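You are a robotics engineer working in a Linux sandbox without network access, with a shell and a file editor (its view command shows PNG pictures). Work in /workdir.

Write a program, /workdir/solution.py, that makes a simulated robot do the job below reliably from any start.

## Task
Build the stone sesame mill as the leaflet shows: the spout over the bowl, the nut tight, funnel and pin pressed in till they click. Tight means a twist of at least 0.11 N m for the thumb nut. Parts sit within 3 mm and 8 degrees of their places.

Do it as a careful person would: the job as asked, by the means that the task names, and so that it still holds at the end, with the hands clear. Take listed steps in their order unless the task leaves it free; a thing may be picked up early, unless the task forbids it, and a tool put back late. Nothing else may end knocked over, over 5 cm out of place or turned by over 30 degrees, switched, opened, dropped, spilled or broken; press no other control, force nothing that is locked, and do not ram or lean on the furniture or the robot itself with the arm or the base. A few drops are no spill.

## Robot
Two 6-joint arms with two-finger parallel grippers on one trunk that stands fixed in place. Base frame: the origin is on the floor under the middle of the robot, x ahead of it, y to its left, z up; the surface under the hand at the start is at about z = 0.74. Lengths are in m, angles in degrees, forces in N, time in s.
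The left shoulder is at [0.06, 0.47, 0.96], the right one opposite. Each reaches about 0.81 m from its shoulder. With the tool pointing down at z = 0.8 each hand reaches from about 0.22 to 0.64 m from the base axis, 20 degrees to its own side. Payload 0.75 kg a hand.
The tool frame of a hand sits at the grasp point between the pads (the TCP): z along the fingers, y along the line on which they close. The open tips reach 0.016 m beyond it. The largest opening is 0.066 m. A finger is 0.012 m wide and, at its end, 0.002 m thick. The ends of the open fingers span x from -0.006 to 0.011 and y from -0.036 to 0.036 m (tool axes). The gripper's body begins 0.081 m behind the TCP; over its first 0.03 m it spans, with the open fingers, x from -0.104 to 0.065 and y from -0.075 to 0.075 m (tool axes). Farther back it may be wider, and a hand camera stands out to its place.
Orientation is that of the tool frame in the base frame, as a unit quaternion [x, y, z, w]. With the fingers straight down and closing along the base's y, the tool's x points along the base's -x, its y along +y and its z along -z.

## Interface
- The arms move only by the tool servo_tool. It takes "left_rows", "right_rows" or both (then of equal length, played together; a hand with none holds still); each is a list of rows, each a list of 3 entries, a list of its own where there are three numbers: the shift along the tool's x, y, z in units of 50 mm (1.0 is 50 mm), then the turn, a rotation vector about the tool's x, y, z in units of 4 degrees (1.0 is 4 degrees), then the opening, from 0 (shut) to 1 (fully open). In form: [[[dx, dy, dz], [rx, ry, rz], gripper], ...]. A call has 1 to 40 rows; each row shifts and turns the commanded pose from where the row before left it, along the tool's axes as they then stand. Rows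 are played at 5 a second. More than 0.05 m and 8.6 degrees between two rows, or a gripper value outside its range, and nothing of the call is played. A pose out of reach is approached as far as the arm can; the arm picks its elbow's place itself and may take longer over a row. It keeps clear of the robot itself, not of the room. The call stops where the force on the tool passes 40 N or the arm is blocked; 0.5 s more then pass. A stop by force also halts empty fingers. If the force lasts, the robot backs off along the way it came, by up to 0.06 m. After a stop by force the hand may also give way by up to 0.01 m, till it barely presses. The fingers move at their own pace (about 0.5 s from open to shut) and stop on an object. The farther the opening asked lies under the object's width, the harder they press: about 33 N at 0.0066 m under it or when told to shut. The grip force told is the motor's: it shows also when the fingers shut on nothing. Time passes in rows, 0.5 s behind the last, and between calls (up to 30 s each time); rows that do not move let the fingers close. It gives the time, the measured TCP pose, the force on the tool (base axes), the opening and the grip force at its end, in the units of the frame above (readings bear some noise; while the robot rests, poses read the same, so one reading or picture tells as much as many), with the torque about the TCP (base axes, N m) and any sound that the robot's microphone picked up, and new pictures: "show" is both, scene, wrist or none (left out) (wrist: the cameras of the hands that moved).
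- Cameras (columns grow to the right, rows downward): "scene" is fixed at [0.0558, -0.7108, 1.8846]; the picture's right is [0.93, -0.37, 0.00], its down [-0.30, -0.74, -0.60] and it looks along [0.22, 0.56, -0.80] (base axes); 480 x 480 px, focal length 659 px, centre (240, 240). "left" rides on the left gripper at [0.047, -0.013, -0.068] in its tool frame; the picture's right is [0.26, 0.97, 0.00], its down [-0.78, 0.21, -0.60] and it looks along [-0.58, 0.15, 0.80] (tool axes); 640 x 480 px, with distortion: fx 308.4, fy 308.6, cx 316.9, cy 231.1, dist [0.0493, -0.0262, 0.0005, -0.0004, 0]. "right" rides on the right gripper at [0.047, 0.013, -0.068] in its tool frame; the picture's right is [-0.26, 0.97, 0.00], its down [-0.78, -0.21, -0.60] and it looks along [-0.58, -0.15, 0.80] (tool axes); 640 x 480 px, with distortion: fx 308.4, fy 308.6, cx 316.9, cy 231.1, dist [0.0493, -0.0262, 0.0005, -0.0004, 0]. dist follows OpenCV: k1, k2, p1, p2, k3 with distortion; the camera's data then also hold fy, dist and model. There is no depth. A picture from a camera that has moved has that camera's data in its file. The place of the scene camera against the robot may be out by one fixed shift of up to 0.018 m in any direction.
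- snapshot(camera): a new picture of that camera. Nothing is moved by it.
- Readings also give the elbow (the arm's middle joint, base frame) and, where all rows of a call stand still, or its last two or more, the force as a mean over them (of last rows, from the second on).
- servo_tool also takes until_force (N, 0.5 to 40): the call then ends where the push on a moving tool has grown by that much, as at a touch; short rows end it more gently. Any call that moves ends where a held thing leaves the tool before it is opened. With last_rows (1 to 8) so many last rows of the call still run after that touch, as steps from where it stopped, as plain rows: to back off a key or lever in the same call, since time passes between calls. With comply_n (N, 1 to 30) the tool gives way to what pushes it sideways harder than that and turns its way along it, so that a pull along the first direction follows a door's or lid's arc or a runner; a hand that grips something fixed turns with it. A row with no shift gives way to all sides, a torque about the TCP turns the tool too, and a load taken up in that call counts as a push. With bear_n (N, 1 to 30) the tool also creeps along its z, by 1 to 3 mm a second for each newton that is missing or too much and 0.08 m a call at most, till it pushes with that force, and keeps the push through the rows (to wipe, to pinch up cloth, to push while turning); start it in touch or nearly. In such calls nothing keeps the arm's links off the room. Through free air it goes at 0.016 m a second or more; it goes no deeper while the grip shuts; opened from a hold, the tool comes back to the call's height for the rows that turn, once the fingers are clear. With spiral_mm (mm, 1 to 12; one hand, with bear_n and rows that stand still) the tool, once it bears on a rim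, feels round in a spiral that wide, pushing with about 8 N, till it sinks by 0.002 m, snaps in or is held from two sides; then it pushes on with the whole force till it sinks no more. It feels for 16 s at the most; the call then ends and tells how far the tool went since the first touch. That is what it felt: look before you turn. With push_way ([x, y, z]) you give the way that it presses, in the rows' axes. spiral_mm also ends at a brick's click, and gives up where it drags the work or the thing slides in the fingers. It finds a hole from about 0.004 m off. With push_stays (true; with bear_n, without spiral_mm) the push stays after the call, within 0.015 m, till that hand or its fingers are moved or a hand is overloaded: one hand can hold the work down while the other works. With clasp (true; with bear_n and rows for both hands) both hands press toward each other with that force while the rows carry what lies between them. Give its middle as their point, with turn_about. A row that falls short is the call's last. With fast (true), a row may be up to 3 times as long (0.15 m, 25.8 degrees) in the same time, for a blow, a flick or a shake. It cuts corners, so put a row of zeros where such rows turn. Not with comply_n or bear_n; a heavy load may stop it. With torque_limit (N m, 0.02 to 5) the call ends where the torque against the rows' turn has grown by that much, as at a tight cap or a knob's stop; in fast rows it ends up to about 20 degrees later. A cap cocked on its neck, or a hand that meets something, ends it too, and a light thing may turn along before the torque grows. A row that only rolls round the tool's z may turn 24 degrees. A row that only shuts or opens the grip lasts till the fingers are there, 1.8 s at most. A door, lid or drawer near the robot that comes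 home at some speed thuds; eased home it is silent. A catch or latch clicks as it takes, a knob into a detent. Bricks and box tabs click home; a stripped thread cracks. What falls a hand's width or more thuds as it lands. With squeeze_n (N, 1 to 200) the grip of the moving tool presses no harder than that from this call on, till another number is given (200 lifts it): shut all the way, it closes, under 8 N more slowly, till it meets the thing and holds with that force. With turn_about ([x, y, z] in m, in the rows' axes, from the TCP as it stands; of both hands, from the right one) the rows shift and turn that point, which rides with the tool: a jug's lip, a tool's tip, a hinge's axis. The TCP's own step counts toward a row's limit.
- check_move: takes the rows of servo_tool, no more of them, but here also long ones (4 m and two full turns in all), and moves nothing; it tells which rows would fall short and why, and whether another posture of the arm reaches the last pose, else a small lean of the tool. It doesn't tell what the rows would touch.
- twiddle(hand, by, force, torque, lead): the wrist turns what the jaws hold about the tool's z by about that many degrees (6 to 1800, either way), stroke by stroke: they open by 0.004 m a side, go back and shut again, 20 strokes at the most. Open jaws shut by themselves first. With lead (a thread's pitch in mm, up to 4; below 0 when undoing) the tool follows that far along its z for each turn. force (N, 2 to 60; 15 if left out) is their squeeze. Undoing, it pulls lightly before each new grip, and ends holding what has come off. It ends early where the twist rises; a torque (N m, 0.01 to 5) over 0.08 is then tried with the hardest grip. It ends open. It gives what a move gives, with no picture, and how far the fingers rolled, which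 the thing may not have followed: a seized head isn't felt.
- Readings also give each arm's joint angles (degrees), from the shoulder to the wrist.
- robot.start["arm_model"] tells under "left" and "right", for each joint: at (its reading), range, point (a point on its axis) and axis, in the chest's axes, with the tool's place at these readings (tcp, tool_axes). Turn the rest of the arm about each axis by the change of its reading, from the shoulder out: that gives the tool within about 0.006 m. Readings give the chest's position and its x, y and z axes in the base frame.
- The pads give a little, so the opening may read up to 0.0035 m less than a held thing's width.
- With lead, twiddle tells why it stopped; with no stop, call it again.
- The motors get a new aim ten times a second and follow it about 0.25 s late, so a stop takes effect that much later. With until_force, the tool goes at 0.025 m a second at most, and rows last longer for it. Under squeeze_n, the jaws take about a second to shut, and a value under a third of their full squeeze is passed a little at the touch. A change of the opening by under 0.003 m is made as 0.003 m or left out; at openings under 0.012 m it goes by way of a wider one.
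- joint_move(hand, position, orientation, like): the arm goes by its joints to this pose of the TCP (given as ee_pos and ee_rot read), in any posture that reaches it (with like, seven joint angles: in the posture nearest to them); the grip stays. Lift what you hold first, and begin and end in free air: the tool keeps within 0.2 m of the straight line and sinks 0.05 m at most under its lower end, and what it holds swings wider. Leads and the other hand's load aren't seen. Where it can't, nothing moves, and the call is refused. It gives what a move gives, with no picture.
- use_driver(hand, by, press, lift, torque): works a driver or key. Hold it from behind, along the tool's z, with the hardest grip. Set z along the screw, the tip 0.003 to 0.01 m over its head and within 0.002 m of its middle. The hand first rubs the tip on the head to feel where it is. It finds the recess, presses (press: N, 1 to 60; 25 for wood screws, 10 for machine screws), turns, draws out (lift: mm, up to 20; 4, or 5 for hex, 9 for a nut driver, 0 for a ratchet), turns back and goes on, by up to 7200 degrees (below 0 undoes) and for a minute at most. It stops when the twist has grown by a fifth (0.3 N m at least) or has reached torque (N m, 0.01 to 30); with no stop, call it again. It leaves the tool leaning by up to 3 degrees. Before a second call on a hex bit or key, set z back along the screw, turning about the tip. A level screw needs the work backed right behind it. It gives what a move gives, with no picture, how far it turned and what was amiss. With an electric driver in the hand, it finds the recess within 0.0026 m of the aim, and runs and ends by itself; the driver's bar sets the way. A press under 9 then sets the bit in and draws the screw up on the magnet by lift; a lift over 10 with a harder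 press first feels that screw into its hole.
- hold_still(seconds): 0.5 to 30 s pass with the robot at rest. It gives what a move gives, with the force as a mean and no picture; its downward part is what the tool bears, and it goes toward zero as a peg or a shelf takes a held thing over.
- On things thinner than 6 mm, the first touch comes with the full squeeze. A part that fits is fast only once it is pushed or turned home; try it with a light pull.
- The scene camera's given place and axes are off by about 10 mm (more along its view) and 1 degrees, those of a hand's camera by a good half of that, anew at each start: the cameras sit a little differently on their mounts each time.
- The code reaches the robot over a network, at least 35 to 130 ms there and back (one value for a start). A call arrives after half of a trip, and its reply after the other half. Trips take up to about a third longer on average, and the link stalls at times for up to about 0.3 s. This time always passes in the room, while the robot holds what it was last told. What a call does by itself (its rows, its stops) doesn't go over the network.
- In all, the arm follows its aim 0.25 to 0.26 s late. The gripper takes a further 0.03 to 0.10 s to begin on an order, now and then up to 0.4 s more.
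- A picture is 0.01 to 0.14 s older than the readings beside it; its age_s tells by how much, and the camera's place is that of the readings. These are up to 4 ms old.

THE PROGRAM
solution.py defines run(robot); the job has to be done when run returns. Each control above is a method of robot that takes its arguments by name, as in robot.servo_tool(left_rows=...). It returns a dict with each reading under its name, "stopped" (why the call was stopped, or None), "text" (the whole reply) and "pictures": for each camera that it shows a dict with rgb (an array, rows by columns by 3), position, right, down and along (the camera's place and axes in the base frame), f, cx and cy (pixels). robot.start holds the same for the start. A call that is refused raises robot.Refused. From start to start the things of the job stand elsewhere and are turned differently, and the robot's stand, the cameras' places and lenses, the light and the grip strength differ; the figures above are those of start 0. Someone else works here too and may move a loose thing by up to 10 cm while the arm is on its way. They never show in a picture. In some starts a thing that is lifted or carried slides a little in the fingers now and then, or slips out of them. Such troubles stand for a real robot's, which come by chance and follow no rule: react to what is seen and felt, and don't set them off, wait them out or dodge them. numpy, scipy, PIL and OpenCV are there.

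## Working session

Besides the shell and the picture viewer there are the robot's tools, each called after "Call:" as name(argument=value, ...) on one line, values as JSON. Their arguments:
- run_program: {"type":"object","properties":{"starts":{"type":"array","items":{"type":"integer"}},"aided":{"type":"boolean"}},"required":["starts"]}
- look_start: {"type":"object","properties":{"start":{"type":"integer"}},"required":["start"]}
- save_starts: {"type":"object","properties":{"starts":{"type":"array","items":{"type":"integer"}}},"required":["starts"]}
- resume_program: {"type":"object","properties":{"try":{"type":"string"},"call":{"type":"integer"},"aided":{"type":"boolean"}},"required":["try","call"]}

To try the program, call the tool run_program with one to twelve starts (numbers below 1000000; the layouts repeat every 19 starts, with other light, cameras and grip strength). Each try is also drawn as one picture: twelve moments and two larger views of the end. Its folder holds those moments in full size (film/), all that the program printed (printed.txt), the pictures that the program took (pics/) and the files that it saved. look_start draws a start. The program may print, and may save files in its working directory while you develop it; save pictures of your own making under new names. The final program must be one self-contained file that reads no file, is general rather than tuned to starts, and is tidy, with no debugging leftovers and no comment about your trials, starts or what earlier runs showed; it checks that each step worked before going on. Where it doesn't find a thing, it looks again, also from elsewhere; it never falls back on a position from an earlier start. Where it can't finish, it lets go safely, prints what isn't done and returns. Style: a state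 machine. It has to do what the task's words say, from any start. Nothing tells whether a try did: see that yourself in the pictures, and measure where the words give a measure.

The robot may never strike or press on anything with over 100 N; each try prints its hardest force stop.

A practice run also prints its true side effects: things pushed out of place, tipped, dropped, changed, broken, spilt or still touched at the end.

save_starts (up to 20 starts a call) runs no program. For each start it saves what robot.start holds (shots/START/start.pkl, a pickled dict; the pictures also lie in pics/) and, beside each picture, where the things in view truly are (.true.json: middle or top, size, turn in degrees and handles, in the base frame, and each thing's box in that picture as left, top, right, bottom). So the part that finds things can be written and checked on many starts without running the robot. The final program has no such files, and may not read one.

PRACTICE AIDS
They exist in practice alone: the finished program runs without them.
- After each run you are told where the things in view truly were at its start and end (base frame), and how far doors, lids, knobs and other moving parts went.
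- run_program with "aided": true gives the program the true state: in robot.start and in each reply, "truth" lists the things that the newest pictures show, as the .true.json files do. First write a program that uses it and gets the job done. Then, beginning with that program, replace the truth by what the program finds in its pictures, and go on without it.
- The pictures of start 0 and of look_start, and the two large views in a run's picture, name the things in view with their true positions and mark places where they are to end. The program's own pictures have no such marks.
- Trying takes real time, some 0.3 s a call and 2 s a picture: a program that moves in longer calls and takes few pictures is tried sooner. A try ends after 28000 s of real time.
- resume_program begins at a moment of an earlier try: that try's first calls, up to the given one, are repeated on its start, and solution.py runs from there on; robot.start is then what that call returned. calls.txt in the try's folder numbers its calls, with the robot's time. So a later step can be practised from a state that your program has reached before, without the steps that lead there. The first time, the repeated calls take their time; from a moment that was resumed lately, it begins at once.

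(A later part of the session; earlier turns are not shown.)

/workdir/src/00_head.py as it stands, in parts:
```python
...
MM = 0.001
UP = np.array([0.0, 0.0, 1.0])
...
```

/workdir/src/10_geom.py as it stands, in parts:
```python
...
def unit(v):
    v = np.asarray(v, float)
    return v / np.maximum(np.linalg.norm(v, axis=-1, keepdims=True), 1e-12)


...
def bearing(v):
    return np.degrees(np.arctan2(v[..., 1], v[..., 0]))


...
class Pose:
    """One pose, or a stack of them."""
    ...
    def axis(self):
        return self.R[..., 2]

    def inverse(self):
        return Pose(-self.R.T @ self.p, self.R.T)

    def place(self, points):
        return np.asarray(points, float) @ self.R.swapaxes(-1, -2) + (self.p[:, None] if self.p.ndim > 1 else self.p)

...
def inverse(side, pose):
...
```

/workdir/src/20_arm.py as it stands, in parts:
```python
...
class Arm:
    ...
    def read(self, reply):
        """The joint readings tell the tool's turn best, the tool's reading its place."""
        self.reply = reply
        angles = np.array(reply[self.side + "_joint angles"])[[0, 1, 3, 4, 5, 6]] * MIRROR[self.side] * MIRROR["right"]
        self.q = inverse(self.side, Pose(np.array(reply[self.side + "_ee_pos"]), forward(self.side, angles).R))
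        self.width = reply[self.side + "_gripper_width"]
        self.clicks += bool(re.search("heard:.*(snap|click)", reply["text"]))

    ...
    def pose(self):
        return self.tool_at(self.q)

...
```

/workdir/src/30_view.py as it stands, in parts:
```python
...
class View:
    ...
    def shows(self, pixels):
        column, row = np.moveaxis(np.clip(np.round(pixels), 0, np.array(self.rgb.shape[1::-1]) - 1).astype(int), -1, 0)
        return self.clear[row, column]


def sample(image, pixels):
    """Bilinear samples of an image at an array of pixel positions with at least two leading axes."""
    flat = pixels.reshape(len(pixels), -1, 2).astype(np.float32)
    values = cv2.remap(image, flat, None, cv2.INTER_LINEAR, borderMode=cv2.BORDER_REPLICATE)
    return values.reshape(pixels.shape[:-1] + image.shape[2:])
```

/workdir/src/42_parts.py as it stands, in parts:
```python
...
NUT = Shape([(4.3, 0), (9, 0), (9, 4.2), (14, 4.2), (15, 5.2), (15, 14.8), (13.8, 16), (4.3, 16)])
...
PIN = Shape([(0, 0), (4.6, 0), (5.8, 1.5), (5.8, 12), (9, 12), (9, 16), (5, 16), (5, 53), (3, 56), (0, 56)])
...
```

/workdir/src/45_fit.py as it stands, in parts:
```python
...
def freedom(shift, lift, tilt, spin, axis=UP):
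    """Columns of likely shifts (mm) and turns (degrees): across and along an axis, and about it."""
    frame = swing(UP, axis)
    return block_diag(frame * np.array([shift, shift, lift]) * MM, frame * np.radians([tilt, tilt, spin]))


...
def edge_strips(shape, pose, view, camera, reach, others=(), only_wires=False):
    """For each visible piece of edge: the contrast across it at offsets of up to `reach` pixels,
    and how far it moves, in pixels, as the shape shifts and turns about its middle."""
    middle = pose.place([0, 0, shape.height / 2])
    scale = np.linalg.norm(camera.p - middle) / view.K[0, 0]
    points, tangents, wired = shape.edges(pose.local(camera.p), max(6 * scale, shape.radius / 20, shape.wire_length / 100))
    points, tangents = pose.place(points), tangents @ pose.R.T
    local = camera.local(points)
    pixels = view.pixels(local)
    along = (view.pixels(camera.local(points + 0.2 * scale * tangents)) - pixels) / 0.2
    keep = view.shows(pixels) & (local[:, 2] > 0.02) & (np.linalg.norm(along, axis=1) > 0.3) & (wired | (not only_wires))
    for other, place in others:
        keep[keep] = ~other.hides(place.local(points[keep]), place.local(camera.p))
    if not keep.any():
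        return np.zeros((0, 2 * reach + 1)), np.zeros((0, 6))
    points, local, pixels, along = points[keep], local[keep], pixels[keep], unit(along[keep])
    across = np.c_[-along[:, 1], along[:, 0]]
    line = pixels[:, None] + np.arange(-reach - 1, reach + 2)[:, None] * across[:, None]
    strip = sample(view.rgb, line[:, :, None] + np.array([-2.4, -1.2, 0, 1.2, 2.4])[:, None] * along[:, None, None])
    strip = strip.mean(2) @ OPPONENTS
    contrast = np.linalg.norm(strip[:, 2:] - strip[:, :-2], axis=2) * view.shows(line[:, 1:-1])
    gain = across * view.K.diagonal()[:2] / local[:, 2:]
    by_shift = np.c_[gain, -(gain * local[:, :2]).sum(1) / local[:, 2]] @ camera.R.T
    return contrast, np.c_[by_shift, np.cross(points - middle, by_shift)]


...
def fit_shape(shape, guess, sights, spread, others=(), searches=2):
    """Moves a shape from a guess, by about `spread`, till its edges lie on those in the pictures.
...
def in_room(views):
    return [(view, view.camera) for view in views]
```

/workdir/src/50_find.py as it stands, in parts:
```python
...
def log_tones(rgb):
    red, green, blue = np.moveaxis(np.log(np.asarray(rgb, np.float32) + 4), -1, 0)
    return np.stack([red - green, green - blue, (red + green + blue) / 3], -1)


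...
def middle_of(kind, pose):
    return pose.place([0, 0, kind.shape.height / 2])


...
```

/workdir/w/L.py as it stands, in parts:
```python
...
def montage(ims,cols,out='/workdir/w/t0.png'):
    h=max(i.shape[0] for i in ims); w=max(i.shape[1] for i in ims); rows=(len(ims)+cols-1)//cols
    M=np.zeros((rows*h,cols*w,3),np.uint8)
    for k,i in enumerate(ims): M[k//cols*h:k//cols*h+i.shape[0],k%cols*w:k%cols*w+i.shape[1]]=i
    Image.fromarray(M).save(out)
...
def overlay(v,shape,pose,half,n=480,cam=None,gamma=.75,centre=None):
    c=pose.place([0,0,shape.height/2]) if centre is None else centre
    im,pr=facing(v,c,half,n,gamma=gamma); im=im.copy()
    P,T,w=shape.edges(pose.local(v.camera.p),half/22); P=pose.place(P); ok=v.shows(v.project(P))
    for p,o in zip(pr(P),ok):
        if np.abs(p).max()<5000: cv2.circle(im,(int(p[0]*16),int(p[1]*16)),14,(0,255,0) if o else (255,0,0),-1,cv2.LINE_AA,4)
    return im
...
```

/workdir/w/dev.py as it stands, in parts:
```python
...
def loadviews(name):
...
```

```bash
cd /workdir; grep -n -A34 "^CARRY catch pan n 109" runs/027_start9/log.txt | cut -c1-260; ls runs/027_start9 runs/027_start9/pics | head -30; du -sh runs/027*; df -h . | tail -1
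```

```text
62:CARRY catch pan n 109 t 264
63-   call 110 servo_tool ['stopped in row 19 (left hand): the held thing left the tool; the commanded pose is now the measured one']
64-TROUBLE the left arm was stopped: stopped in row 19 (left hand): the held thing left the tool; the commanded pose is now the measured one
65-RECOVER catch pan n 110 t 268
66-CHOOSE catch pan n 112 t 270
67-LOCATE catch pan n 112 t 270
68-   inspect catch pan left sup 0.16 moved [  -6.4   10.  -197.1] tilt 0 yaw -35.0  hover 8.4 [0.4381 0.0644 0.7561] [0.566, 0.172, 0.76] 36.0
69-   seek catch pan [([0.548, 0.164, 0.754], 0.552, 0.18, 0.131)]
70-   inspect catch pan left sup 0.29 moved [-1.6  2.5 -6.3] tilt 9 yaw 30.1  hover -9.1 [0.5468 0.1662 0.7482] [0.566, 0.172, 0.76] 36.0
71-PLAN catch pan n 129 t 295
72-   move 5.8 left True lean 28 [-3.9  0.7 26.8]
73-AIM catch pan n 129 t 295
74-   refit base sup 0.37 n 209 moved [ 0.1 -0.1  0.3] [-0.  -0.  -0.2]
75-PICK catch pan n 133 t 303
76-   refit base sup 0.40 n 112 moved [-0.1  0.6 -0. ] [ 0.  -0.1  0. ]
77-   refit catch pan sup 0.16 n 117 moved [0.9 1.2 0.6] [-0.  -0.2  0. ]
78-LOCATE catch pan n 137 t 309
79-   inspect catch pan left sup 0.26 moved [ 0.2 -0.2  0.2] tilt 9 yaw 29.7  hover -9.6 [0.547  0.166  0.7484] [0.566, 0.172, 0.76] 36.0
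80-PLAN catch pan n 141 t 317
81-   move 5.8 left True lean 28 [-3.9  0.7 26.8]
82-AIM catch pan n 141 t 318
83-   refit base sup 0.39 n 211 moved [-0.2 -0.  -0.2] [-0.   0.   0.1]
84-PICK catch pan n 145 t 326
85-   refit base sup 0.40 n 111 moved [0.  0.5 0. ] [ 0.  -0.1 -0.1]
86-   refit catch pan sup 0.17 n 116 moved [0.8 1.3 0.2] [-0.1 -0.2  0.2]
87-LOCATE catch pan n 149 t 331
88-   inspect catch pan left sup 0.27 moved [-0.1  0.2 -0.4] tilt 10 yaw 29.2  hover -10.0 [0.5469 0.1662 0.748 ] [0.566, 0.172, 0.76] 36.0
89-PLAN catch pan n 153 t 339
90-   move 5.8 left True lean 28 [-3.9  0.7 26.8]
91-AIM catch pan n 153 t 340
92-   refit base sup 0.37 n 210 moved [-0.2  0.  -0. ] [0. 0. 0.]
93-PICK catch pan n 157 t 348
94-   refit base sup 0.42 n 112 moved [0.2 0.6 0.1] [ 0.  -0.1 -0.1]
95-   refit catch pan sup 0.15 n 116 moved [1.2 1.7 0.4] [-0.  -0.2  0.1]
96-LOCATE catch pan n 161 t 353
runs/027_start9:
calls.txt
ck
film
film.png
log.txt
pics
printed.txt
solution.py
survey.pkl

runs/027_start9/pics:
000_left.json
000_left.png
000_right.json
000_right.png
000_scene.json
000_scene.png
006_left.json
006_left.png
009_left.json
009_left.png
011_left.json
011_left.png
014_left.json
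014_left.png
016_left.json
016_left.png
019_left.json
019_left.png
270M	runs/027_start0
181M	runs/027_start1
216M	runs/027_start10
238M	runs/027_start2
210M	runs/027_start4
268M	runs/027_start6
283M	runs/027_start7
2.1G	runs/027_start9
/dev/vda        252G  7.0G   75G   9% /
```

```bash
cd /workdir; grep -A62 "^TIGHTEN thumb" runs/027_start2/log.txt | grep -v refit | sed 's/lag.*F \[/F [/' | cut -c1-200 | head -42; grep -A8 "^VERIFY thumb" runs/027_start4/log.txt | cut -c1-250 | head -5
```

```text
TIGHTEN thumb nut n 350 t 685
      down 14 F [-6.8, 8.2, 0.6] M [-0.17, 0.04, -0.01] w 41.3 n 353
      down 0 F [1.0, -0.5, 4.4] M [0.17, 0.29, 0.18] w 41.3 n 354
   stroke left 12
      stroke 0 h 7.64 twist 0.00 yaw -103.0 F [-18.5, 9.7, -1.6] M [-0.07, -0.2, 0.17] w 41.3 n 356
      stroke 1 h 7.73 twist 0.05 yaw 148.0 F [-16.2, 5.6, 0.2] M [-0.05, -0.31, 0.28] w 29.0 n 361
      stroke 2 h 7.54 twist 0.00 yaw 35.0 F [-16.0, 5.8, 2.0] M [-0.02, -0.31, 0.26] w 28.7 n 366
      stroke 3 h 7.36 twist 0.02 yaw -81.0 F [-16.3, 5.9, 1.9] M [-0.14, -0.3, 0.29] w 29.0 n 371
      stroke 4 h 7.08 twist -0.02 yaw 168.0 F [-17.5, 6.2, 1.0] M [-0.11, -0.37, 0.24] w 29.4 n 376
      stroke 5 h 6.73 twist 0.01 yaw 65.0 F [-17.0, 7.0, -1.5] M [-0.21, -0.31, 0.27] w 28.7 n 381
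      stroke 6 h 6.37 twist -0.01 yaw -54.0 F [-17.9, 5.7, 0.4] M [-0.04, -0.33, 0.25] w 28.7 n 386
      stroke 7 h 5.97 twist 0.02 yaw -166.0 F [-16.5, 6.2, 0.9] M [-0.13, -0.37, 0.29] w 29.4 n 391
      stroke 8 h 5.59 twist -0.01 yaw 85.0 F [-17.7, 7.2, 2.3] M [-0.06, -0.37, 0.25] w 29.4 n 396
      stroke 9 h 5.17 twist 0.03 yaw -26.0 F [-12.8, 3.4, 1.1] M [-0.24, -0.1, 0.3] w 28.1 n 401
      stroke 10 h 4.78 twist 0.00 yaw -137.0 F [-17.3, 7.3, 1.6] M [-0.29, -0.1, 0.27] w 28.7 n 406
      stroke 11 h 4.38 twist -0.03 yaw 110.0 F [-16.4, 5.3, 2.8] M [0.02, -0.19, 0.24] w 28.7 n 411
      stroke 12 h 4.03 twist -0.05 yaw 0.0 F [-16.6, 6.5, 2.0] M [0.03, -0.06, 0.21] w 28.4 n 416
      stroke 13 h 3.63 twist 0.01 yaw -111.0 F [-14.2, 2.6, 1.2] M [0.09, -0.17, 0.27] w 28.1 n 421
      stroke 14 h 3.26 twist -0.03 yaw 138.0 F [-16.1, 3.9, 2.2] M [0.11, -0.26, 0.23] w 28.7 n 426
      stroke 15 h 2.79 twist 0.02 yaw 27.0 F [-14.3, 4.5, 0.5] M [0.02, -0.17, 0.28] w 28.7 n 431
      stroke 16 h 2.51 twist 0.04 yaw -84.0 F [-16.3, 5.7, 0.6] M [-0.44, -0.07, 0.31] w 28.1 n 436
      stroke 17 h 2.12 twist 0.01 yaw 164.0 F [-15.0, 4.3, 0.5] M [0.01, -0.15, 0.28] w 28.7 n 441
      stroke 18 h 1.74 twist -0.02 yaw 58.0 F [-15.8, 5.0, 0.2] M [-0.29, -0.08, 0.25] w 28.4 n 446
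      stroke 19 h 1.41 twist -0.02 yaw -54.0 F [-17.0, 7.2, 2.2] M [-0.31, -0.06, 0.25] w 28.1 n 451
      stroke 20 h 1.08 twist 0.42 yaw -104.0 F [-17.0, 4.4, 1.1] M [-0.07, -0.25, 0.69] w 28.7 n 456
      stroke 21 h 0.75 twist 0.58 yaw -122.0 F [-22.3, 1.6, 1.8] M [-0.06, -0.24, 0.85] w 24.1 n 461
VERIFY thumb nut n 463 t 1098
   TRUTH base [0.488, 0.009, 0.826] -112.0 0 | runner stone [  0.   0. 125.] yaw 5 tilt 0 | thumb nut [ -0.  -0. 167.] yaw -9 tilt 0
TROUBLE the thumb nut isn't in its place
RECOVER thumb nut n 468 t 1104
CHOOSE thumb nut n 470 t 1107
LOCATE thumb nut n 470 t 1107
   inspect thumb nut left sup 0.12 moved [ 1.2  5.7 -3.1] tilt 0 yaw -89.1  hover 154.8 [0.531 0.064 0.903] [0.501, 0.042, 0.907] -121.0
   seek thumb nut [([0.447, 0.082, 0.759], 0.228, 0.16, 0.078), ([0.427, 0.038, 0.755], 0.173, 0.15, 0.062), ([0.482, -0.093, 0.761], 0.157, 0.35, 0.138)]
   inspect thumb nut right sup 0.17 moved [-1.2 -2.8 -2.6] tilt 77 yaw 65.0  hover 3.0 [ 0.4813 -0.096   0.7584] [0.501, 0.042, 0.907] -121.0
   seek thumb nut [([0.447, 0.082, 0.759], 0.228, 0.16, 0.078), ([0.427, 0.038, 0.755], 0.173, 0.15, 0.062), ([0.495, 0.144, 0.764], 0.148, 0.13, 0.048)]
   inspect thumb nut left sup 0.11 moved [ 5.8 -3.   0. ] tilt 44 yaw -1.2  hover 6.6 [0.4528 0.0789 0.7592] [0.501, 0.042, 0.907] -121.0
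   seek thumb nut [([0.458, 0.105, 0.755], 0.214, 0.15, 0.068), ([0.427, 0.038, 0.755], 0.173, 0.15, 0.062), ([0.495, 0.144, 0.764], 0.148, 0.13, 0.048)]
   inspect thumb nut left sup 0.16 moved [-0.1 -2.1  4.4] tilt 71 yaw -20.3  hover 4.6 [0.4575 0.1032 0.7598] [0.501, 0.042, 0.907] -121.0
VERIFY thumb nut n 388 t 966
   refit thumb nut sup 0.30 n 121 moved [-0.3 -0.9  0.7] [ 1.4 -0.1 -0. ]
   TRUTH base [0.454, 0.062, 0.826] -99.0 0 | runner stone [  0.   1. 125.] yaw 0 tilt 0 | thumb nut [  1.  -0. 167.] yaw -64 tilt 0
TROUBLE the thumb nut isn't in its place
RECOVER thumb nut n 393 t 972
```

```bash
cd /workdir; rm -rf runs/027_start9/pics; for s in 0 1 4 6 7 10; do echo "== $s $(grep -E '^   stroke' runs/027_start$s/log.txt | head -1) $(grep -E '^      stroke' runs/027_start$s/log.txt | awk 'NR>1&&NR<16{printf "%s ",$6}')"; grep -E "^      stroke" runs/027_start$s/log.txt | sed 's/lag.*M \[/M [/' | tail -4 | cut -c1-120; done; grep -B6 -A3 "^TROUBLE" runs/027_start10/log.txt | sed -n 11,21p | cut -c1-220
```

```text
== 0    stroke left 13 0.02 0.00 -0.01 0.02 -0.02 0.00 0.02 0.02 0.00 0.01 0.00 0.00 0.03 0.04 
      stroke 16 h 1.93 twist 0.02 yaw 28.0 M [-0.14, -0.17, 0.19] w 28.0 n 391
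      stroke 17 h 1.38 twist -0.04 yaw -92.0 M [0.09, -0.22, 0.13] w 28.0 n 396
      stroke 18 h 0.98 twist 0.22 yaw 148.0 M [-0.08, -0.44, 0.39] w 28.0 n 401
      stroke 19 h 0.62 twist 0.33 yaw 148.0 M [-0.14, -0.28, 0.5] w 28.0 n 406
== 1    stroke right 12 0.02 0.00 -0.01 0.00 0.02 0.00 0.05 0.02 0.02 0.02 0.03 0.00 -0.02 -0.03 
      stroke 18 h 1.85 twist 0.00 yaw -54.0 M [0.19, -0.14, 0.2] w 28.5 n 416
      stroke 19 h 1.48 twist 0.01 yaw -165.0 M [0.36, -0.2, 0.21] w 28.9 n 421
      stroke 20 h 1.02 twist 0.31 yaw 120.0 M [0.4, -0.02, 0.51] w 28.1 n 426
      stroke 21 h 0.75 twist 0.31 yaw 120.0 M [0.29, -0.13, 0.51] w 28.1 n 431
== 4    stroke left 13 0.11 0.00 0.03 0.02 -0.02 -0.01 0.04 0.00 0.00 -0.03 0.03 0.01 -0.01 0.03 
      stroke 16 h 0.80 twist 0.01 yaw 85.0 M [-0.16, -0.08, 0.12] w 28.2 n 371
      stroke 17 h 0.43 twist 0.05 yaw -35.0 M [-0.2, -0.1, 0.16] w 28.2 n 376
      stroke 18 h 0.10 twist 0.20 yaw -154.0 M [-0.35, -0.46, 0.31] w 28.2 n 381
      stroke 19 h -0.35 twist 0.36 yaw -163.0 M [-0.1, -0.36, 0.47] w 28.8 n 386
== 6    stroke right 13 0.03 -0.02 0.01 0.02 0.02 -0.01 0.01 0.04 -0.02 0.00 0.04 0.01 0.02 0.03 
      stroke 16 h 2.06 twist -0.12 yaw -2.0 M [0.1, 0.0, 0.1] w 28.1 n 407
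      stroke 17 h 1.67 twist -0.01 yaw -123.0 M [0.38, 0.01, 0.21] w 28.3 n 412
      stroke 18 h 1.23 twist 0.39 yaw 128.0 M [0.28, -0.02, 0.61] w 28.6 n 417
      stroke 19 h 0.92 twist 0.45 yaw 128.0 M [0.25, -0.11, 0.67] w 28.6 n 422
== 7    stroke left 13 0.02 0.00 -0.01 -0.01 0.01 -0.02 -0.01 0.00 -0.01 0.01 0.02 -0.04 -0.02 0.01 
      stroke 16 h 0.61 twist -0.01 yaw 22.0 M [-0.19, -0.41, 0.07] w 28.1 n 377
      stroke 17 h 0.22 twist -0.01 yaw -98.0 M [-0.11, -0.43, 0.07] w 28.1 n 382
      stroke 18 h -0.21 twist 0.15 yaw 143.0 M [-0.05, -0.36, 0.23] w 28.1 n 387
      stroke 19 h -0.60 twist 0.19 yaw 135.0 M [-0.06, -0.38, 0.27] w 28.8 n 392
== 10    stroke left 13 0.01 0.03 0.02 0.00 0.04 -0.12 0.02 -0.02 0.01 0.02 0.02 0.00 0.05 -0.01 
      stroke 15 h 1.57 twist 0.06 yaw 17.0 M [-0.11, -0.27, 0.27] w 28.2 n 419
      stroke 16 h 1.10 twist 0.02 yaw -103.0 M [0.04, -0.13, 0.23] w 28.2 n 424
      stroke 17 h 0.72 twist 0.01 yaw 136.0 M [-0.13, -0.2, 0.22] w 28.2 n 429
      stroke 18 h 0.24 twist 0.07 yaw 16.0 M [-0.18, -0.41, 0.28] w 28.2 n 434
--
   refit thumb nut sup 0.74 n 91 moved [-0.1  0.1  0.1] [ 0. -0.  0.]
      stroke 17 h 0.72 twist 0.01 yaw 136.0 lag [-4.8 -3.9  0.6] dq [-0.8  -0.   -0.39  0.8   0.24 -0.01] F [-14.6, 8.6, 3.1] M [-0.13, -0.2, 0.22] w 28.2 n 429
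   refit thumb nut sup 0.74 n 96 moved [-0.1  0.3 -0.1] [ 0. -0.  0.]
      stroke 18 h 0.24 twist 0.07 yaw 16.0 lag [-4.5 -3.6  0.2] dq [-0.78  0.22 -0.77  0.93  0.59 -0.18] F [-16.9, 12.0, 2.0] M [-0.18, -0.41, 0.28] w 28.2 n 434
   refit thumb nut sup 0.73 n 93 moved [-0.2  0.2  0. ] [ 0. -0.  0.]
   call 439 servo_tool ['stopped in row 25 (left hand): the held thing left the tool; the commanded pose is now the measured one']
TROUBLE the left arm was stopped: stopped in row 25 (left hand): the held thing left the tool; the commanded pose is now the measured one
RECOVER thumb nut n 439 t 1044
CHOOSE thumb nut n 441 t 1046
LOCATE thumb nut n 441 t 1046
```

```bash
cd /workdir; export OMP_NUM_THREADS=1; ls runs/027_start9/film | tr '\n' ' '; sed -n 55,62p runs/027_start9/log.txt | cut -c1-200;  grep -B3 -A14 "^TROUBLE" runs/027_start10/log.txt | sed -n 1,19p | cut -c1-230; cat > w/v1.py <<'EOF'
exec(open('w/L.py').read())
ims=[]
im=np.array(Image.open(sorted(glob.glob('runs/027_start9/film/*'))[3]).convert('RGB')); ims.append(cv2.resize(im,(400,400)))
def pick(run,kind,sel,half,lim=2):
    arms,V,D=loadviews('runs/%s/v.pkl'%run); K=[k for k in D['keep'] if k[0]==kind.name]; print(run,len(K))
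    for j in sel:
        n,p,ix=K[j]
        for i in ix[:lim]: ims.append(overlay(V[i],kind.shape,Pose(*p),half,400))
pick('027_start4',nut,[-12],.035,1)
arms,V,D=loadviews('runs/027_start4/v.pkl'); K=[k for k in D['keep'] if k[0]=='thumb nut' and len(k[2])==2 and k[1][0][2]>.89]
ims.pop(); ims.append(overlay(V[K[0][2][0]],NUT,Pose(*K[0][1]),.035,400))
pick('027_start0',pin,[0],.04); pick('027_start6',pin,[0],.04)
montage(ims,3)
EOF
python3 w/v1.py; grep "inspect handle" runs/027_start0/log.txt | head -4 | cut -c1-200;  grep "inspect handle" runs/027_start6/log.txt | head -4 | cut -c1-200
```

```text
00_0s.png 01_130s.png 02_510s.png 03_993s.png 04_1878s.png 05_2849s.png 06_3890s.png 07_4787s.png 08_6527s.png 09_8024s.png 10_10390s.png 11_11004s.png    refit catch pan sup 0.44 n 117 moved [ 0.1 -0.2 -0.3] [ 0.7 -0.4 -0.3]
   refit catch pan sup 0.48 n 559 moved [ 0.   0.  -0.2] [ 0.2 -0.1  0.1]
      down 14 lag [ 1.   1.1 -0.8] dq [ 0.17  0.18 -0.12  0.06 -0.13  0.23] F [1.3, 0.4, 4.1] M [-0.08, 0.07, -0.03] w 51.0 n 104
      down 0 lag [-0.8 -0.3 -0.4] dq [-0.09  0.15 -0.18  0.57  0.27 -0.42] F [-5.1, 1.6, 5.9] M [-0.14, 0.19, -0.25] w 51.0 n 105
   refit catch pan sup 0.46 n 646 moved [ 0.1  0.  -0.2] [ 0.2 -0.2 -0.3]
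      shut lag [ 0.  -1.  -0.7] dq [-0.14  0.27 -0.22  0.06  0.16 -0.06] F [-3.5, 0.8, 4.5] M [-0.23, 0.44, -0.22] w 39.0 n 107
   in hand sup 0.64/0.63 [ 9.1  0.1 24.9] moved [-0.8 -0.2  0.1] [-0.1  0.2  0.2] wide [-1.2 -0.3  0.7] [ 0.1 -0.1  0.1] w 39.0
CARRY catch pan n 109 t 264
   in hand sup 0.56/0.50 [19.  -0.1 42.1] moved [ 0.3 -0.4 -0.5] [-0.  -0.1  0.1] wide [ 0.3 -0.4 -0.5] [ 0.2 -0.1  0.4] w 31.7
CARRY furrowed stone n 141 t 320
   call 142 servo_tool ['stopped in row 32 (left hand): the held thing left the tool; the commanded pose is now the measured one']
TROUBLE the left arm was stopped: stopped in row 32 (left hand): the held thing left the tool; the commanded pose is now the measured one
RECOVER furrowed stone n 142 t 327
CHOOSE furrowed stone n 144 t 329
LOCATE furrowed stone n 144 t 329
   inspect furrowed stone left sup 0.10 moved [ 3.6  0.2 -0.6] tilt 1 yaw 178.8  hover 204.9 [0.4437 0.0119 0.965 ] [0.555, 0.193, 0.758] -107.0
   seek furrowed stone [([0.509, 0.153, 0.768], 0.104, 0.14, 0.045), ([0.479, 0.138, 0.772], 0.102, 0.08, 0.027), ([0.561, -0.087, 0.761], 0.086, 0.13, 0.037)]
   seek furrowed stone [([0.555, 0.192, 0.76], 0.414, 0.49, 0.315)]
   inspect furrowed stone left sup 0.38 moved [0.2 0.2 0.3] tilt 0 yaw -107.3  hover 0.5 [0.5547 0.1923 0.7604] [0.555, 0.193, 0.758] -107.0
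PLAN furrowed stone n 199 t 421
   move 5.7 left True lean 28 [-2.6 -2.2 46.4]
AIM furrowed stone n 199 t 422
   refit base sup 0.40 n 81 moved [-0.   0.1  0. ] [0.1 0.  0.1]
PICK furrowed stone n 203 t 430
   refit base sup 0.38 n 85 moved [-0.1 -3.3 -0.3] [-0.   0.  -0.1]
   refit furrowed stone sup 0.39 n 136 moved [-0.2  0.   0.1] [-0.   0.1  0.1]
--
027_start4 47
027_start0 32
027_start6 23
   inspect handle pin right sup 0.29 moved [-2.5  1.3  1.2] tilt 93 yaw -111.4  hover 0.4 [ 0.4583 -0.1551  0.7558] [0.459, -0.152, 0.756] 131.0
   inspect handle pin right sup 0.32 moved [-0.3 -0.3  0.2] tilt 96 yaw -120.0  hover 0.6 [ 0.4585 -0.1555  0.7554] [0.459, -0.152, 0.756] 131.0
   inspect handle pin right sup 0.19 moved [-0.7 -0.7  3.7] tilt 69 yaw -163.5  hover -1.2 [ 0.525 -0.036  0.754] [0.459, -0.152, 0.756] 131.0
   inspect handle pin right sup 0.15 moved [ 2.9  1.3 -1.1] tilt 89 yaw -18.5  hover 4.2 [ 0.4817 -0.0306  0.754 ] [0.459, -0.152, 0.756] 131.0
   inspect handle pin right sup 0.29 moved [ 2.2 -0.7  2.4] tilt 97 yaw -129.3  hover -1.8 [ 0.4716 -0.2644  0.7573] [0.469, -0.265, 0.756] -28.0
   inspect handle pin right sup 0.27 moved [-0.2 -0.5  0.8] tilt 98 yaw -138.3  hover -7.3 [ 0.4747 -0.2662  0.7525] [0.469, -0.265, 0.756] -28.0
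   inspect handle pin right sup 0.16 moved [-2.5 -0.2 -1.6] tilt 89 yaw 0.2  hover -10.7 [ 0.3828 -0.3855  0.7456] [0.469, -0.265, 0.756] -28.0
   inspect handle pin right sup 0.19 moved [-1.   1.3 -1.7] tilt 89 yaw 178.5  hover -6.0 [ 0.4806 -0.1362  0.753 ] [0.469, -0.265, 0.756] -28.0
```

View /workdir/w/t0.png

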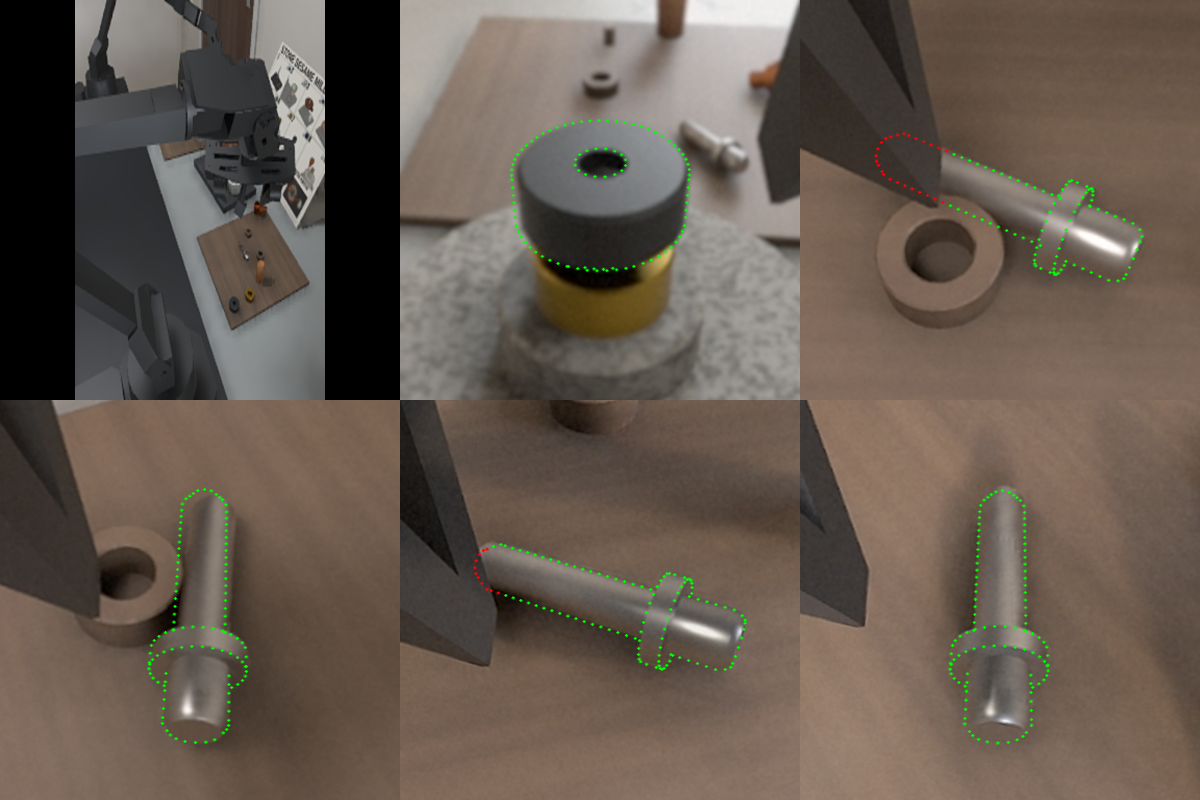

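```bash
cd /workdir; export OMP_NUM_THREADS=1; grep -A44 "^LOCATE handle" runs/027_start7/log.txt | sed 's/dq \[.*F \[/F [/' | grep -v " down " | head -34 | cut -c1-200; cat > w/v1.py <<'EOF'
exec(open('w/L.py').read())
ims=[]
arms,V,D=loadviews('runs/027_start7/v.pkl'); K=[k for k in D['keep'] if k[0]=='handle pin']
for j in range(1,9):
    n,p,ix=K[j]; ims.append(overlay(V[ix[0]],PIN,Pose(*p),.04,300))
montage(ims,4)
EOF
python3 w/v1.py
```

```text
LOCATE handle pin n 470 t 1119
   inspect handle pin right sup 0.37 moved [ 1.6  1.  -1.6] tilt 96 yaw -40.3  hover -1.4 [ 0.4685 -0.2012  0.7528] [0.47, -0.198, 0.756] 73.0
PLAN handle pin n 475 t 1129
   move 5.6 right True lean 85 [-14.2   0.   38.3]
AIM handle pin n 475 t 1130
   refit runner stone sup 0.45 n 227 moved [-0.1 -0.5 -0. ] [-0.   0.   0.4]
PICK handle pin n 479 t 1136
   refit base sup 0.51 n 69 moved [-0.6 -0.3 -0.4] [ 0.1 -0.  -0.5]
   refit handle pin sup 0.19 n 82 moved [ 0.1 -0.  -0.5] [0.1 0.2 0.6]
LOCATE handle pin n 483 t 1141
   inspect handle pin right sup 0.43 moved [-0.1 -0.1  0. ] tilt 96 yaw -44.5  hover -1.4 [ 0.4684 -0.2013  0.7528] [0.47, -0.198, 0.756] 73.0
PLAN handle pin n 487 t 1151
   move 5.6 right True lean 85 [-14.2   0.   38.3]
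AIM handle pin n 487 t 1152
   refit runner stone sup 0.44 n 224 moved [ 0.   0.5 -0.1] [-0.   0.  -0.2]
PICK handle pin n 491 t 1158
   refit base sup 0.52 n 68 moved [-0.7 -0.6 -0.3] [ 0.1  0.  -0.5]
   refit handle pin sup 0.23 n 79 moved [ 0.2  0.1 -0.2] [0.1 0.1 0.4]
LOCATE handle pin n 495 t 1163
   inspect handle pin right sup 0.41 moved [-0.3 -0.1  0.5] tilt 95 yaw -39.1  hover -1.0 [ 0.4681 -0.2014  0.7534] [0.47, -0.198, 0.756] 73.0
PLAN handle pin n 499 t 1173
   move 5.6 right True lean 73 [-13.    0.   41.1]
AIM handle pin n 499 t 1174
   refit runner stone sup 0.42 n 225 moved [-0.1 -0.3  0. ] [0. 0. 0.]
PICK handle pin n 503 t 1179
   refit base sup 0.51 n 68 moved [-0.6 -0.5 -0.2] [ 0.  -0.  -0.5]
   refit handle pin sup 0.37 n 76 moved [ 0.   0.  -0.3] [ 0.1  0.1 -0.4]
   refit handle pin sup 0.37 n 232 moved [ 0.   0.  -0.1] [0. 0. 0.]
   refit handle pin sup 0.35 n 332 moved [ 0.2 -0.1 -0.3] [-0.  -0.  -0.3]
      shut lag [0.1 0.2 0.4] F [1.0, 0.9, 5.1] M [-0.09, 0.19, -0.11] w 8.7 n 511
   in hand sup 0.48/0.46 [35.3  0.3 25.2] moved [ 0.  -0.  -0.1] [ 0.1 -0.3 -0.3] wide [ 0.1 -0.  -0.3] [ 0.1 -0.4 -0.3] w 8.7
CARRY handle pin n 513 t 1191
      over lag [ 0.8  0.5 -3.5] F [-2.3, -2.2, 2.8] M [0.02, 0.01, -0.27] w 8.7 n 515
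   in hand sup 0.69/0.69 [35.3  0.3 25.2] moved [ 0.  -0.3  0.1] [ 0.2 -0.5 -0.5] wide [ 0.  -0.3  0.1] [ 0.2 -0.4 -0.6] w 8.7
```

View /workdir/w/t0.png

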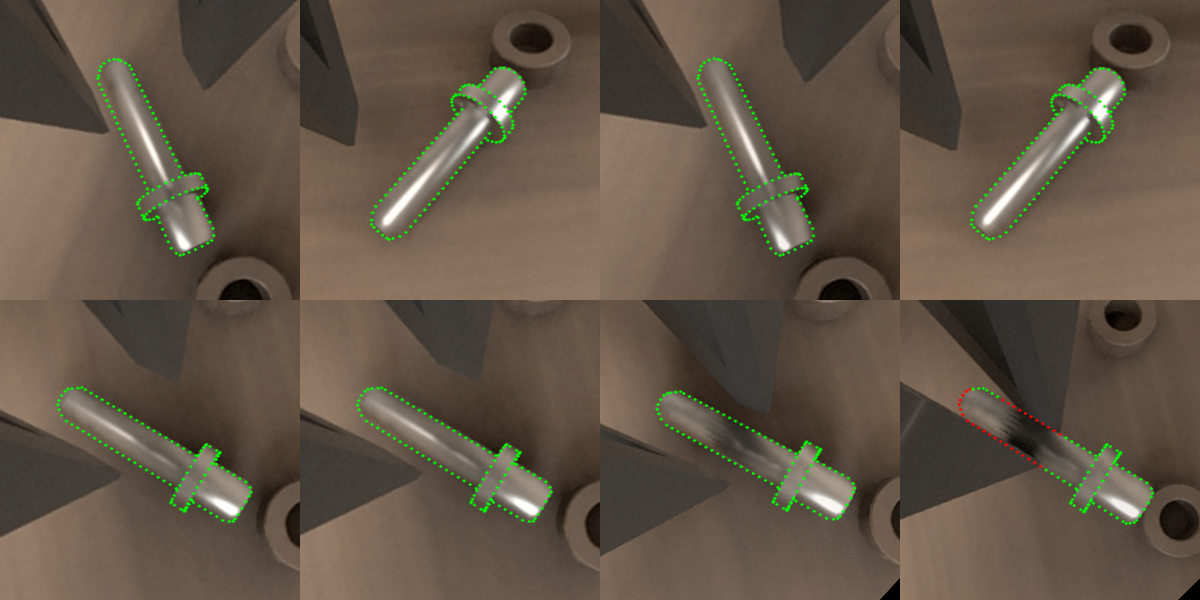

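```bash
cd /workdir; export OMP_NUM_THREADS=1; cat > w/pin2.py <<'EOF'
exec(open('w/L.py').read())
src=open('src/45_fit.py').read()
src=src.replace('[:, None] * across[:, None]\n','[:, None] * across[:, None] * STEP\n').replace('gain = across * view','gain = across / STEP * view').replace('[:, None] * along[:, None, None])','[:, None] * along[:, None, None] * STEP**.5)')
exec(src)
C=[]
for run,tr in (('027_start0',[(.459,-.152),(.36,-.169)]),('027_start6',[(.469,-.265)]),('027_start7',[(.47,-.198),(.471,.068)])):
    arms,V,D=loadviews('runs/%s/v.pkl'%run)
    for n,p,ix in [k for k in D['keep'] if k[0]=='handle pin']:
        P=Pose(*p); m=middle_of(pin,P); d=min(np.linalg.norm(m[:2]-t) for t in tr)
        if m[2]>.77 and abs(m[2]-.894)>.01: continue
        if .008<d<.04: continue
        C.append((run[-1],d<.008,P,[V[i] for i in ix[:2]]))
print(sum(c[1] for c in C),len(C))
O0=OPPONENTS.copy()
for STEP,w in ((1,(1,1,1)),(1,(.4,1.5,1.5)),(1.6,(1,1,1)),(1.6,(.3,1.3,1.3)),(2.2,(.3,1.,1.)),(2.2,(.15,1.2,1.2)),(3,(.2,1,1))):
    OPPONENTS=O0*w; T=[];F=[]; H=[]
    for s,t,P,vs in C:
        f=fit_shape(PIN,P,in_room(vs),freedom(1.5,.7,2,4),(),2); (T if t else F).append(f.support)
        if t and P.p[2]<.8: H.append('%s:%.0f'%(s,bearing(f.pose.axis)))
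    print(STEP,w,'true',np.percentile(T,[0,20,50]).round(2),'false',np.percentile(F,[50,90,100]).round(2),' '.join(H))
EOF
python3 w/pin2.py
```

```text
31 80
1 (1, 1, 1) true [0.2  0.26 0.3 ] false [0.15 0.32 0.35] 0:61 0:59 0:59 0:59 0:59 0:59 0:59 0:59 0:1 0:2 0:1 0:1 0:3 0:1 6:54 6:52 6:54 6:53 6:55 6:53 6:56 7:136 7:137 7:135 7:137 7:136 7:135 7:136 7:135
1 (0.4, 1.5, 1.5) true [0.15 0.2  0.26] false [0.13 0.28 0.3 ] 0:60 0:59 0:59 0:59 0:59 0:59 0:59 0:59 0:2 0:2 0:1 0:1 0:1 0:1 6:54 6:52 6:53 6:54 6:53 6:54 6:53 7:135 7:136 7:135 7:136 7:135 7:135 7:136 7:135
1.6 (1, 1, 1) true [0.24 0.27 0.33] false [0.2  0.32 0.34] 0:61 0:59 0:60 0:59 0:59 0:60 0:59 0:59 0:-0 0:1 0:0 0:0 0:1 0:0 6:54 6:52 6:54 6:54 6:55 6:54 6:55 7:136 7:136 7:136 7:136 7:136 7:136 7:136 7:135
1.6 (0.3, 1.3, 1.3) true [0.16 0.25 0.29] false [0.16 0.27 0.29] 0:60 0:59 0:59 0:59 0:59 0:60 0:59 0:59 0:2 0:1 0:1 0:1 0:1 0:1 6:53 6:52 6:53 6:54 6:54 6:53 6:54 7:136 7:136 7:135 7:136 7:136 7:134 7:136 7:135
2.2 (0.3, 1.0, 1.0) true [0.2  0.22 0.27] false [0.17 0.24 0.28] 0:60 0:59 0:59 0:59 0:59 0:60 0:59 0:60 0:1 0:1 0:1 0:1 0:1 0:0 6:53 6:52 6:53 6:54 6:54 6:54 6:55 7:136 7:137 7:136 7:136 7:136 7:136 7:136 7:135
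2.2 (0.15, 1.2, 1.2) true [0.15 0.24 0.28] false [0.17 0.24 0.26] 0:59 0:59 0:58 0:58 0:58 0:55 0:59 0:60 0:1 0:1 0:1 0:1 0:1 0:1 6:53 6:51 6:53 6:54 6:54 6:53 6:54 7:136 7:135 7:136 7:137 7:136 7:135 7:136 7:135
3 (0.2, 1, 1) true [0.16 0.23 0.25] false [0.18 0.24 0.27] 0:59 0:59 0:59 0:59 0:58 0:59 0:58 0:60 0:1 0:1 0:1 0:1 0:1 0:0 6:53 6:52 6:53 6:54 6:54 6:54 6:54 7:137 7:136 7:138 7:134 7:140 7:136 7:139 7:135
```

```bash
cd /workdir; export OMP_NUM_THREADS=1; cat > w/pin3.py <<'EOF'
exec(open('w/L.py').read())
def gleam(pose,sights,W):
    marks=[]
    for view,camera in sights:
        seen=camera.inverse()@pose; axis=seen.place(np.r_[2,5,8,np.arange(20,54,4)][:,None]*UP*MM)
        pixels=view.pixels(axis[:,None]+unit(np.cross(seen.axis,axis))[:,None]*np.array([-9,-7.5,-2,0,2,7.5,9])[:,None]*MM)
        tones=log_tones(sample(view.rgb,pixels))[view.shows(pixels).all(1)]*W
        left,right=(tones[:,2:5].mean(1)-side.mean(1) for side in (tones[:,:2],tones[:,5:]))
        marks+=list(np.sqrt(np.maximum((left*right).sum(1),0)))
    return np.percentile(marks or [0],35)
C=[]
for run,tr in (('027_start0',[(.459,-.152),(.36,-.169)]),('027_start6',[(.469,-.265)]),('027_start7',[(.47,-.198),(.471,.068)])):
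    arms,V,D=loadviews('runs/%s/v.pkl'%run)
    for n,p,ix in [k for k in D['keep'] if k[0]=='handle pin']:
        P=Pose(*p); m=middle_of(pin,P); d=min(np.linalg.norm(m[:2]-t) for t in tr)
        if m[2]>.77 and abs(m[2]-.894)>.01: continue
        if .008<d<.04: continue
        vs=in_room([V[i] for i in ix[:2]]); f=fit_shape(PIN,P,vs,freedom(1.5,.7,2,4),(),2)
        C.append((d<.008,f,vs,m))
for W in ([6,6,1],[3,3,1],[10,10,1]):
    T=[(f.support,gleam(f.pose,vs,W)) for t,f,vs,m in C if t]; F=[(f.support,gleam(f.pose,vs,W)) for t,f,vs,m in C if not t]
    print(W,'true',np.sort(np.array(T)[:,1]).round(2)[::3],'\n false',[(round(float(a),2),round(float(b),2)) for a,b in sorted(F,key=lambda x:-x[1])[:9]])
print([(round(f.support,2),round(gleam(f.pose,vs,[6,6,1]),2)) for t,f,vs,m in C if m[2]>.8])
EOF
python3 w/pin3.py; grep -A74 "^LOCATE handle" runs/027_start7/log.txt | sed 's/dq \[.*F \[/F [/' | sed -n 39,66p | cut -c1-170;  grep -B32 "^TROUBLE the funnel doesn" runs/027_start1/log.txt | sed 's/dq \[.*F \[/F [/' | cut -c1-150
```

```text
[6, 6, 1] true [0.04 0.97 1.03 1.05 1.08 1.09 1.21 1.23 1.24 1.25 1.55] 
 false [(0.18, 0.3), (0.24, 0.25), (0.28, 0.21), (0.22, 0.2), (0.25, 0.17), (0.27, 0.16), (0.16, 0.16), (0.1, 0.1), (0.11, 0.02)]
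[3, 3, 1] true [0.   0.5  0.54 0.56 0.59 0.76 0.78 0.8  0.88 0.89 1.  ] 
 false [(0.18, 0.28), (0.24, 0.24), (0.28, 0.21), (0.27, 0.17), (0.22, 0.16), (0.25, 0.16), (0.16, 0.11), (0.14, 0.0), (0.13, 0.0)]
[10, 10, 1] true [0.19 1.6  1.67 1.69 1.74 1.78 1.81 1.86 1.9  1.91 2.29] 
 false [(0.18, 0.35), (0.1, 0.28), (0.24, 0.23), (0.22, 0.21), (0.25, 0.21), (0.28, 0.2), (0.27, 0.18), (0.16, 0.17), (0.11, 0.04)]
[(np.float64(0.45), np.float64(0.39)), (np.float64(0.29), np.float64(0.04))]
      down 14 lag [-0.6 -0.7  0.7] F [0.4, 0.5, 3.8] M [0.06, 0.25, 0.11] w 8.7 n 518
      down 0 lag [-0.5 -1.7 -4.3] F [-4.1, -12.6, 2.4] M [0.02, 0.05, 0.32] w 8.7 n 519
      down 14 lag [-0.1  1.7  2.1] F [1.0, -0.4, 3.3] M [0.11, 0.24, 0.2] w 8.7 n 521
      down 0 lag [-0.4  1.4  2.2] F [-0.2, 1.3, 4.4] M [-0.01, 0.06, -0.13] w 8.7 n 522
      down 14 lag [-0.4  0.4 -1.8] F [-2.2, -4.8, 3.3] M [0.08, 0.23, 0.12] w 8.7 n 524
      down 0 lag [-0.4  0.9  3. ] F [0.2, 1.1, 4.4] M [0.04, 0.11, -0.09] w 8.7 n 525
      down 14 lag [-1.1  0.7 -1.1] F [0.3, 0.8, 3.0] M [0.04, 0.21, 0.2] w 8.7 n 527
      down 0 lag [-0.3 -1.5 -2.1] F [-2.4, -3.8, 4.0] M [0.07, 0.18, 0.18] w 8.7 n 528
      probe 0 0 h 13.4 lag [ 1.8 -0.1  9.3] F [-3.6, -7.3, 11.8] M [-0.11, 0.04, 0.07] w 8.7 n 529
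   in hand sup 0.62/0.64 [35.3  0.3 25.2] moved [ 2.2 -0.8 -2. ] [-0.1  3.8 -1.2] wide [ 2.3 -0.8 -2.2] [-0.5  4.7 -1.3] w 8.7
      down 14 lag [1.7 0.2 1.5] F [1.7, 1.1, 3.5] M [0.06, 0.25, 0.21] w 8.7 n 532
      down 0 lag [ 1.1 -0.5  0.5] F [1.5, 0.2, 4.0] M [0.05, 0.26, 0.18] w 8.7 n 533
      probe 0 0 h 11.7 lag [ 1.3 -0.8  7.6] F [-5.4, -9.9, 11.9] M [-0.01, 0.1, 0.11] w 8.7 n 534
   in hand sup 0.46/0.63 [35.3  0.3 25.2] moved [ 1.2 -1.2 -1.3] [ 0.3  1.8 -2. ] wide [ 2.4 -0.8 -3.4] [-0.6  6.1 -1.2] w 8.7
      down 14 lag [ 0.7 -0.  -1.3] F [-5.2, -12.0, 3.6] M [0.04, 0.31, 0.17] w 8.7 n 537
      down 0 lag [0.4 0.5 1.9] F [-1.5, -5.8, 3.9] M [0.04, 0.24, 0.16] w 8.7 n 538
      down 14 lag [-0.6  0.1 -1.6] F [0.3, 1.9, 3.7] M [0.0, 0.17, 0.02] w 8.7 n 540
      down 0 lag [-0.5 -1.1 -3.1] F [-3.5, -8.8, 3.3] M [-0.02, 0.03, 0.27] w 8.7 n 541
      down 14 lag [-1.2  0.7 -0.3] F [-1.4, -3.1, 4.1] M [0.1, 0.26, 0.18] w 8.7 n 543
      down 0 lag [-1.1  1.5 -0.3] F [-1.3, -4.4, 3.9] M [0.08, 0.26, 0.17] w 8.7 n 544
      probe 1 0 h 7.8 lag [-0.3  0.5  3.7] F [-4.9, -8.2, 8.0] M [-0.06, 0.26, 0.14] w 8.7 n 545
LOWER handle pin n 545 t 1252
      h 5.7 stuck 0 lag [ 1.1  1.2 10.4] F [-5.9, -12.0, 8.6] M [-0.06, 0.24, 0.14] w 8.7 n 546
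      h 5.7 stuck 1 lag [ 1.2  1.2 10.4] F [-5.6, -11.1, 9.1] M [-0.08, 0.18, 0.13] w 8.7 n 547
      h 4.6 stuck 2 lag [ 3.   1.4 12.3] F [4.9, 11.3, 0.3] M [0.02, -0.17, -0.31] w 8.7 n 548
      h 4.2 stuck 3 lag [ 2.8  0.9 11.9] F [7.0, 15.4, -1.5] M [0.09, -0.22, -0.33] w 8.7 n 549
RELEASE handle pin n 549 t 1277
      eased lag [2.  0.1 1.1] F [7.6, 14.6, -7.9] M [0.14, -0.34, -0.19] w 8.7 n 550
   refit runner stone sup 0.48 n 241 moved [-0.1 -0.1  0.1] [ 0.   0.  -0.2]
PICK funnel n 446 t 1082
   refit base sup 0.40 n 64 moved [-1.6  0.7  0.1] [-0.1 -0.  -0.1]
   refit funnel sup 0.66 n 134 moved [0.4 0.3 0.5] [ 0.  -0.1 -0.1]
   refit funnel sup 0.46 n 277 moved [ 0.4  0.2 -0.3] [ 0.   0.  -0.1]
      down 14 lag [ 0.1 -0.7  0.5] F [-0.2, 0.3, 4.7] M [-0.17, 0.24, 0.02] w 43.9 n 451
      down 0 lag [ 0.8 -0.7  0.3] F [2.6, 1.0, 4.9] M [-0.21, 0.22, -0.01] w 43.9 n 452
   refit funnel sup 0.45 n 442 moved [0.1 0.2 0.1] [ 0.   0.5 -0.4]
      shut lag [ 0.8 -0.8 -0.5] F [6.9, 3.2, 4.8] M [-0.12, 0.32, 0.02] w 33.1 n 454
   in hand sup 0.72/0.73 [36.8 -0.  28.1] moved [ 0.7  0.7 -0.9] [-0.4  0.4  0.8] wide [ 0.7  0.6 -0.9] [-0.4  0.3  0.8] w 33.1
CARRY funnel n 456 t 1095
      over lag [ 0.1 -2.  -4.2] F [-4.2, -4.0, 1.7] M [0.07, -0.02, -0.16] w 33.0 n 457
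   in hand sup 0.64/0.69 [36.8 -0.  28.1] moved [ 1.3  0.7 -1.5] [-0.2  0.2  0.4] wide [ 1.   0.5 -0.2] [-0.3 -1.6  0.3] w 33.0
   refit base sup 0.35 n 66 moved [-1.9  0.2  0.4] [-0.1 -0.  -0.1]
ENTER funnel n 459 t 1104
      down 14 lag [0.2 0.  0.9] F [1.3, 0.1, 3.9] M [-0.11, 0.03, 0.27] w 33.0 n 460
      down 0 lag [0.1 0.8 1.1] F [2.4, 0.4, 4.6] M [-0.12, 0.06, 0.29] w 33.0 n 461
      probe 0 0 h 2.4 lag [-0.7 -1.6 -1.5] F [-6.1, -4.7, 6.1] M [-0.1, -0.01, 0.13] w 33.0 n 462
LOWER funnel n 462 t 1111
      h 1.9 stuck 1 lag [0.9 0.3 6.9] F [0.1, -1.0, 7.5] M [-0.07, 0.17, 0.33] w 32.8 n 463
RELEASE funnel n 463 t 1115
      eased lag [0.9 0.2 0.9] F [0.6, -0.8, 5.2] M [0.19, 0.06, 0.04] w 32.8 n 464
PRESS funnel n 466 t 1119
   pressing left lean 40 [-44.  55.  49. -15.  36.  18.]
   refit funnel sup 0.40 n 138 moved [-0.5  0.6  0.4] [-0. -0. -0.]
      down 14 lag [ 1.1 -2.1 -2. ] F [0.4, -0.9, 4.7] M [0.28, 0.17, -0.09] w 43.9 n 470
      down 0 lag [ 0.8 -0.2 -1.5] F [-4.0, 3.6, 3.1] M [0.01, -0.13, -0.01] w 43.9 n 471
      push 3 lag [ 0.7 -0.6 -1.9] F [5.0, -5.1, 8.2] M [0.05, -0.04, -0.02] w 33.0 n 473
      push 6 lag [-0.   0.  -2.2] F [2.9, -2.9, 10.0] M [-0.13, -0.33, 0.06] w 33.0 n 474
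      push 9 lag [-0.6  1.  -2.8] F [8.1, -7.8, 13.7] M [-0.24, -0.09, 0.09] w 33.0 n 475
      push 12 lag [-1.3  2.1 -4.3] F [-1.0, 1.0, 14.3] M [-0.35, -0.25, 0.07] w 33.0 n 476
      push 15 lag [ -5.3   5.5 -18.2] F [3.0, -2.7, 14.1] M [-0.24, -0.18, 0.0] w 26.3 n 477
TROUBLE the funnel doesn't click
```

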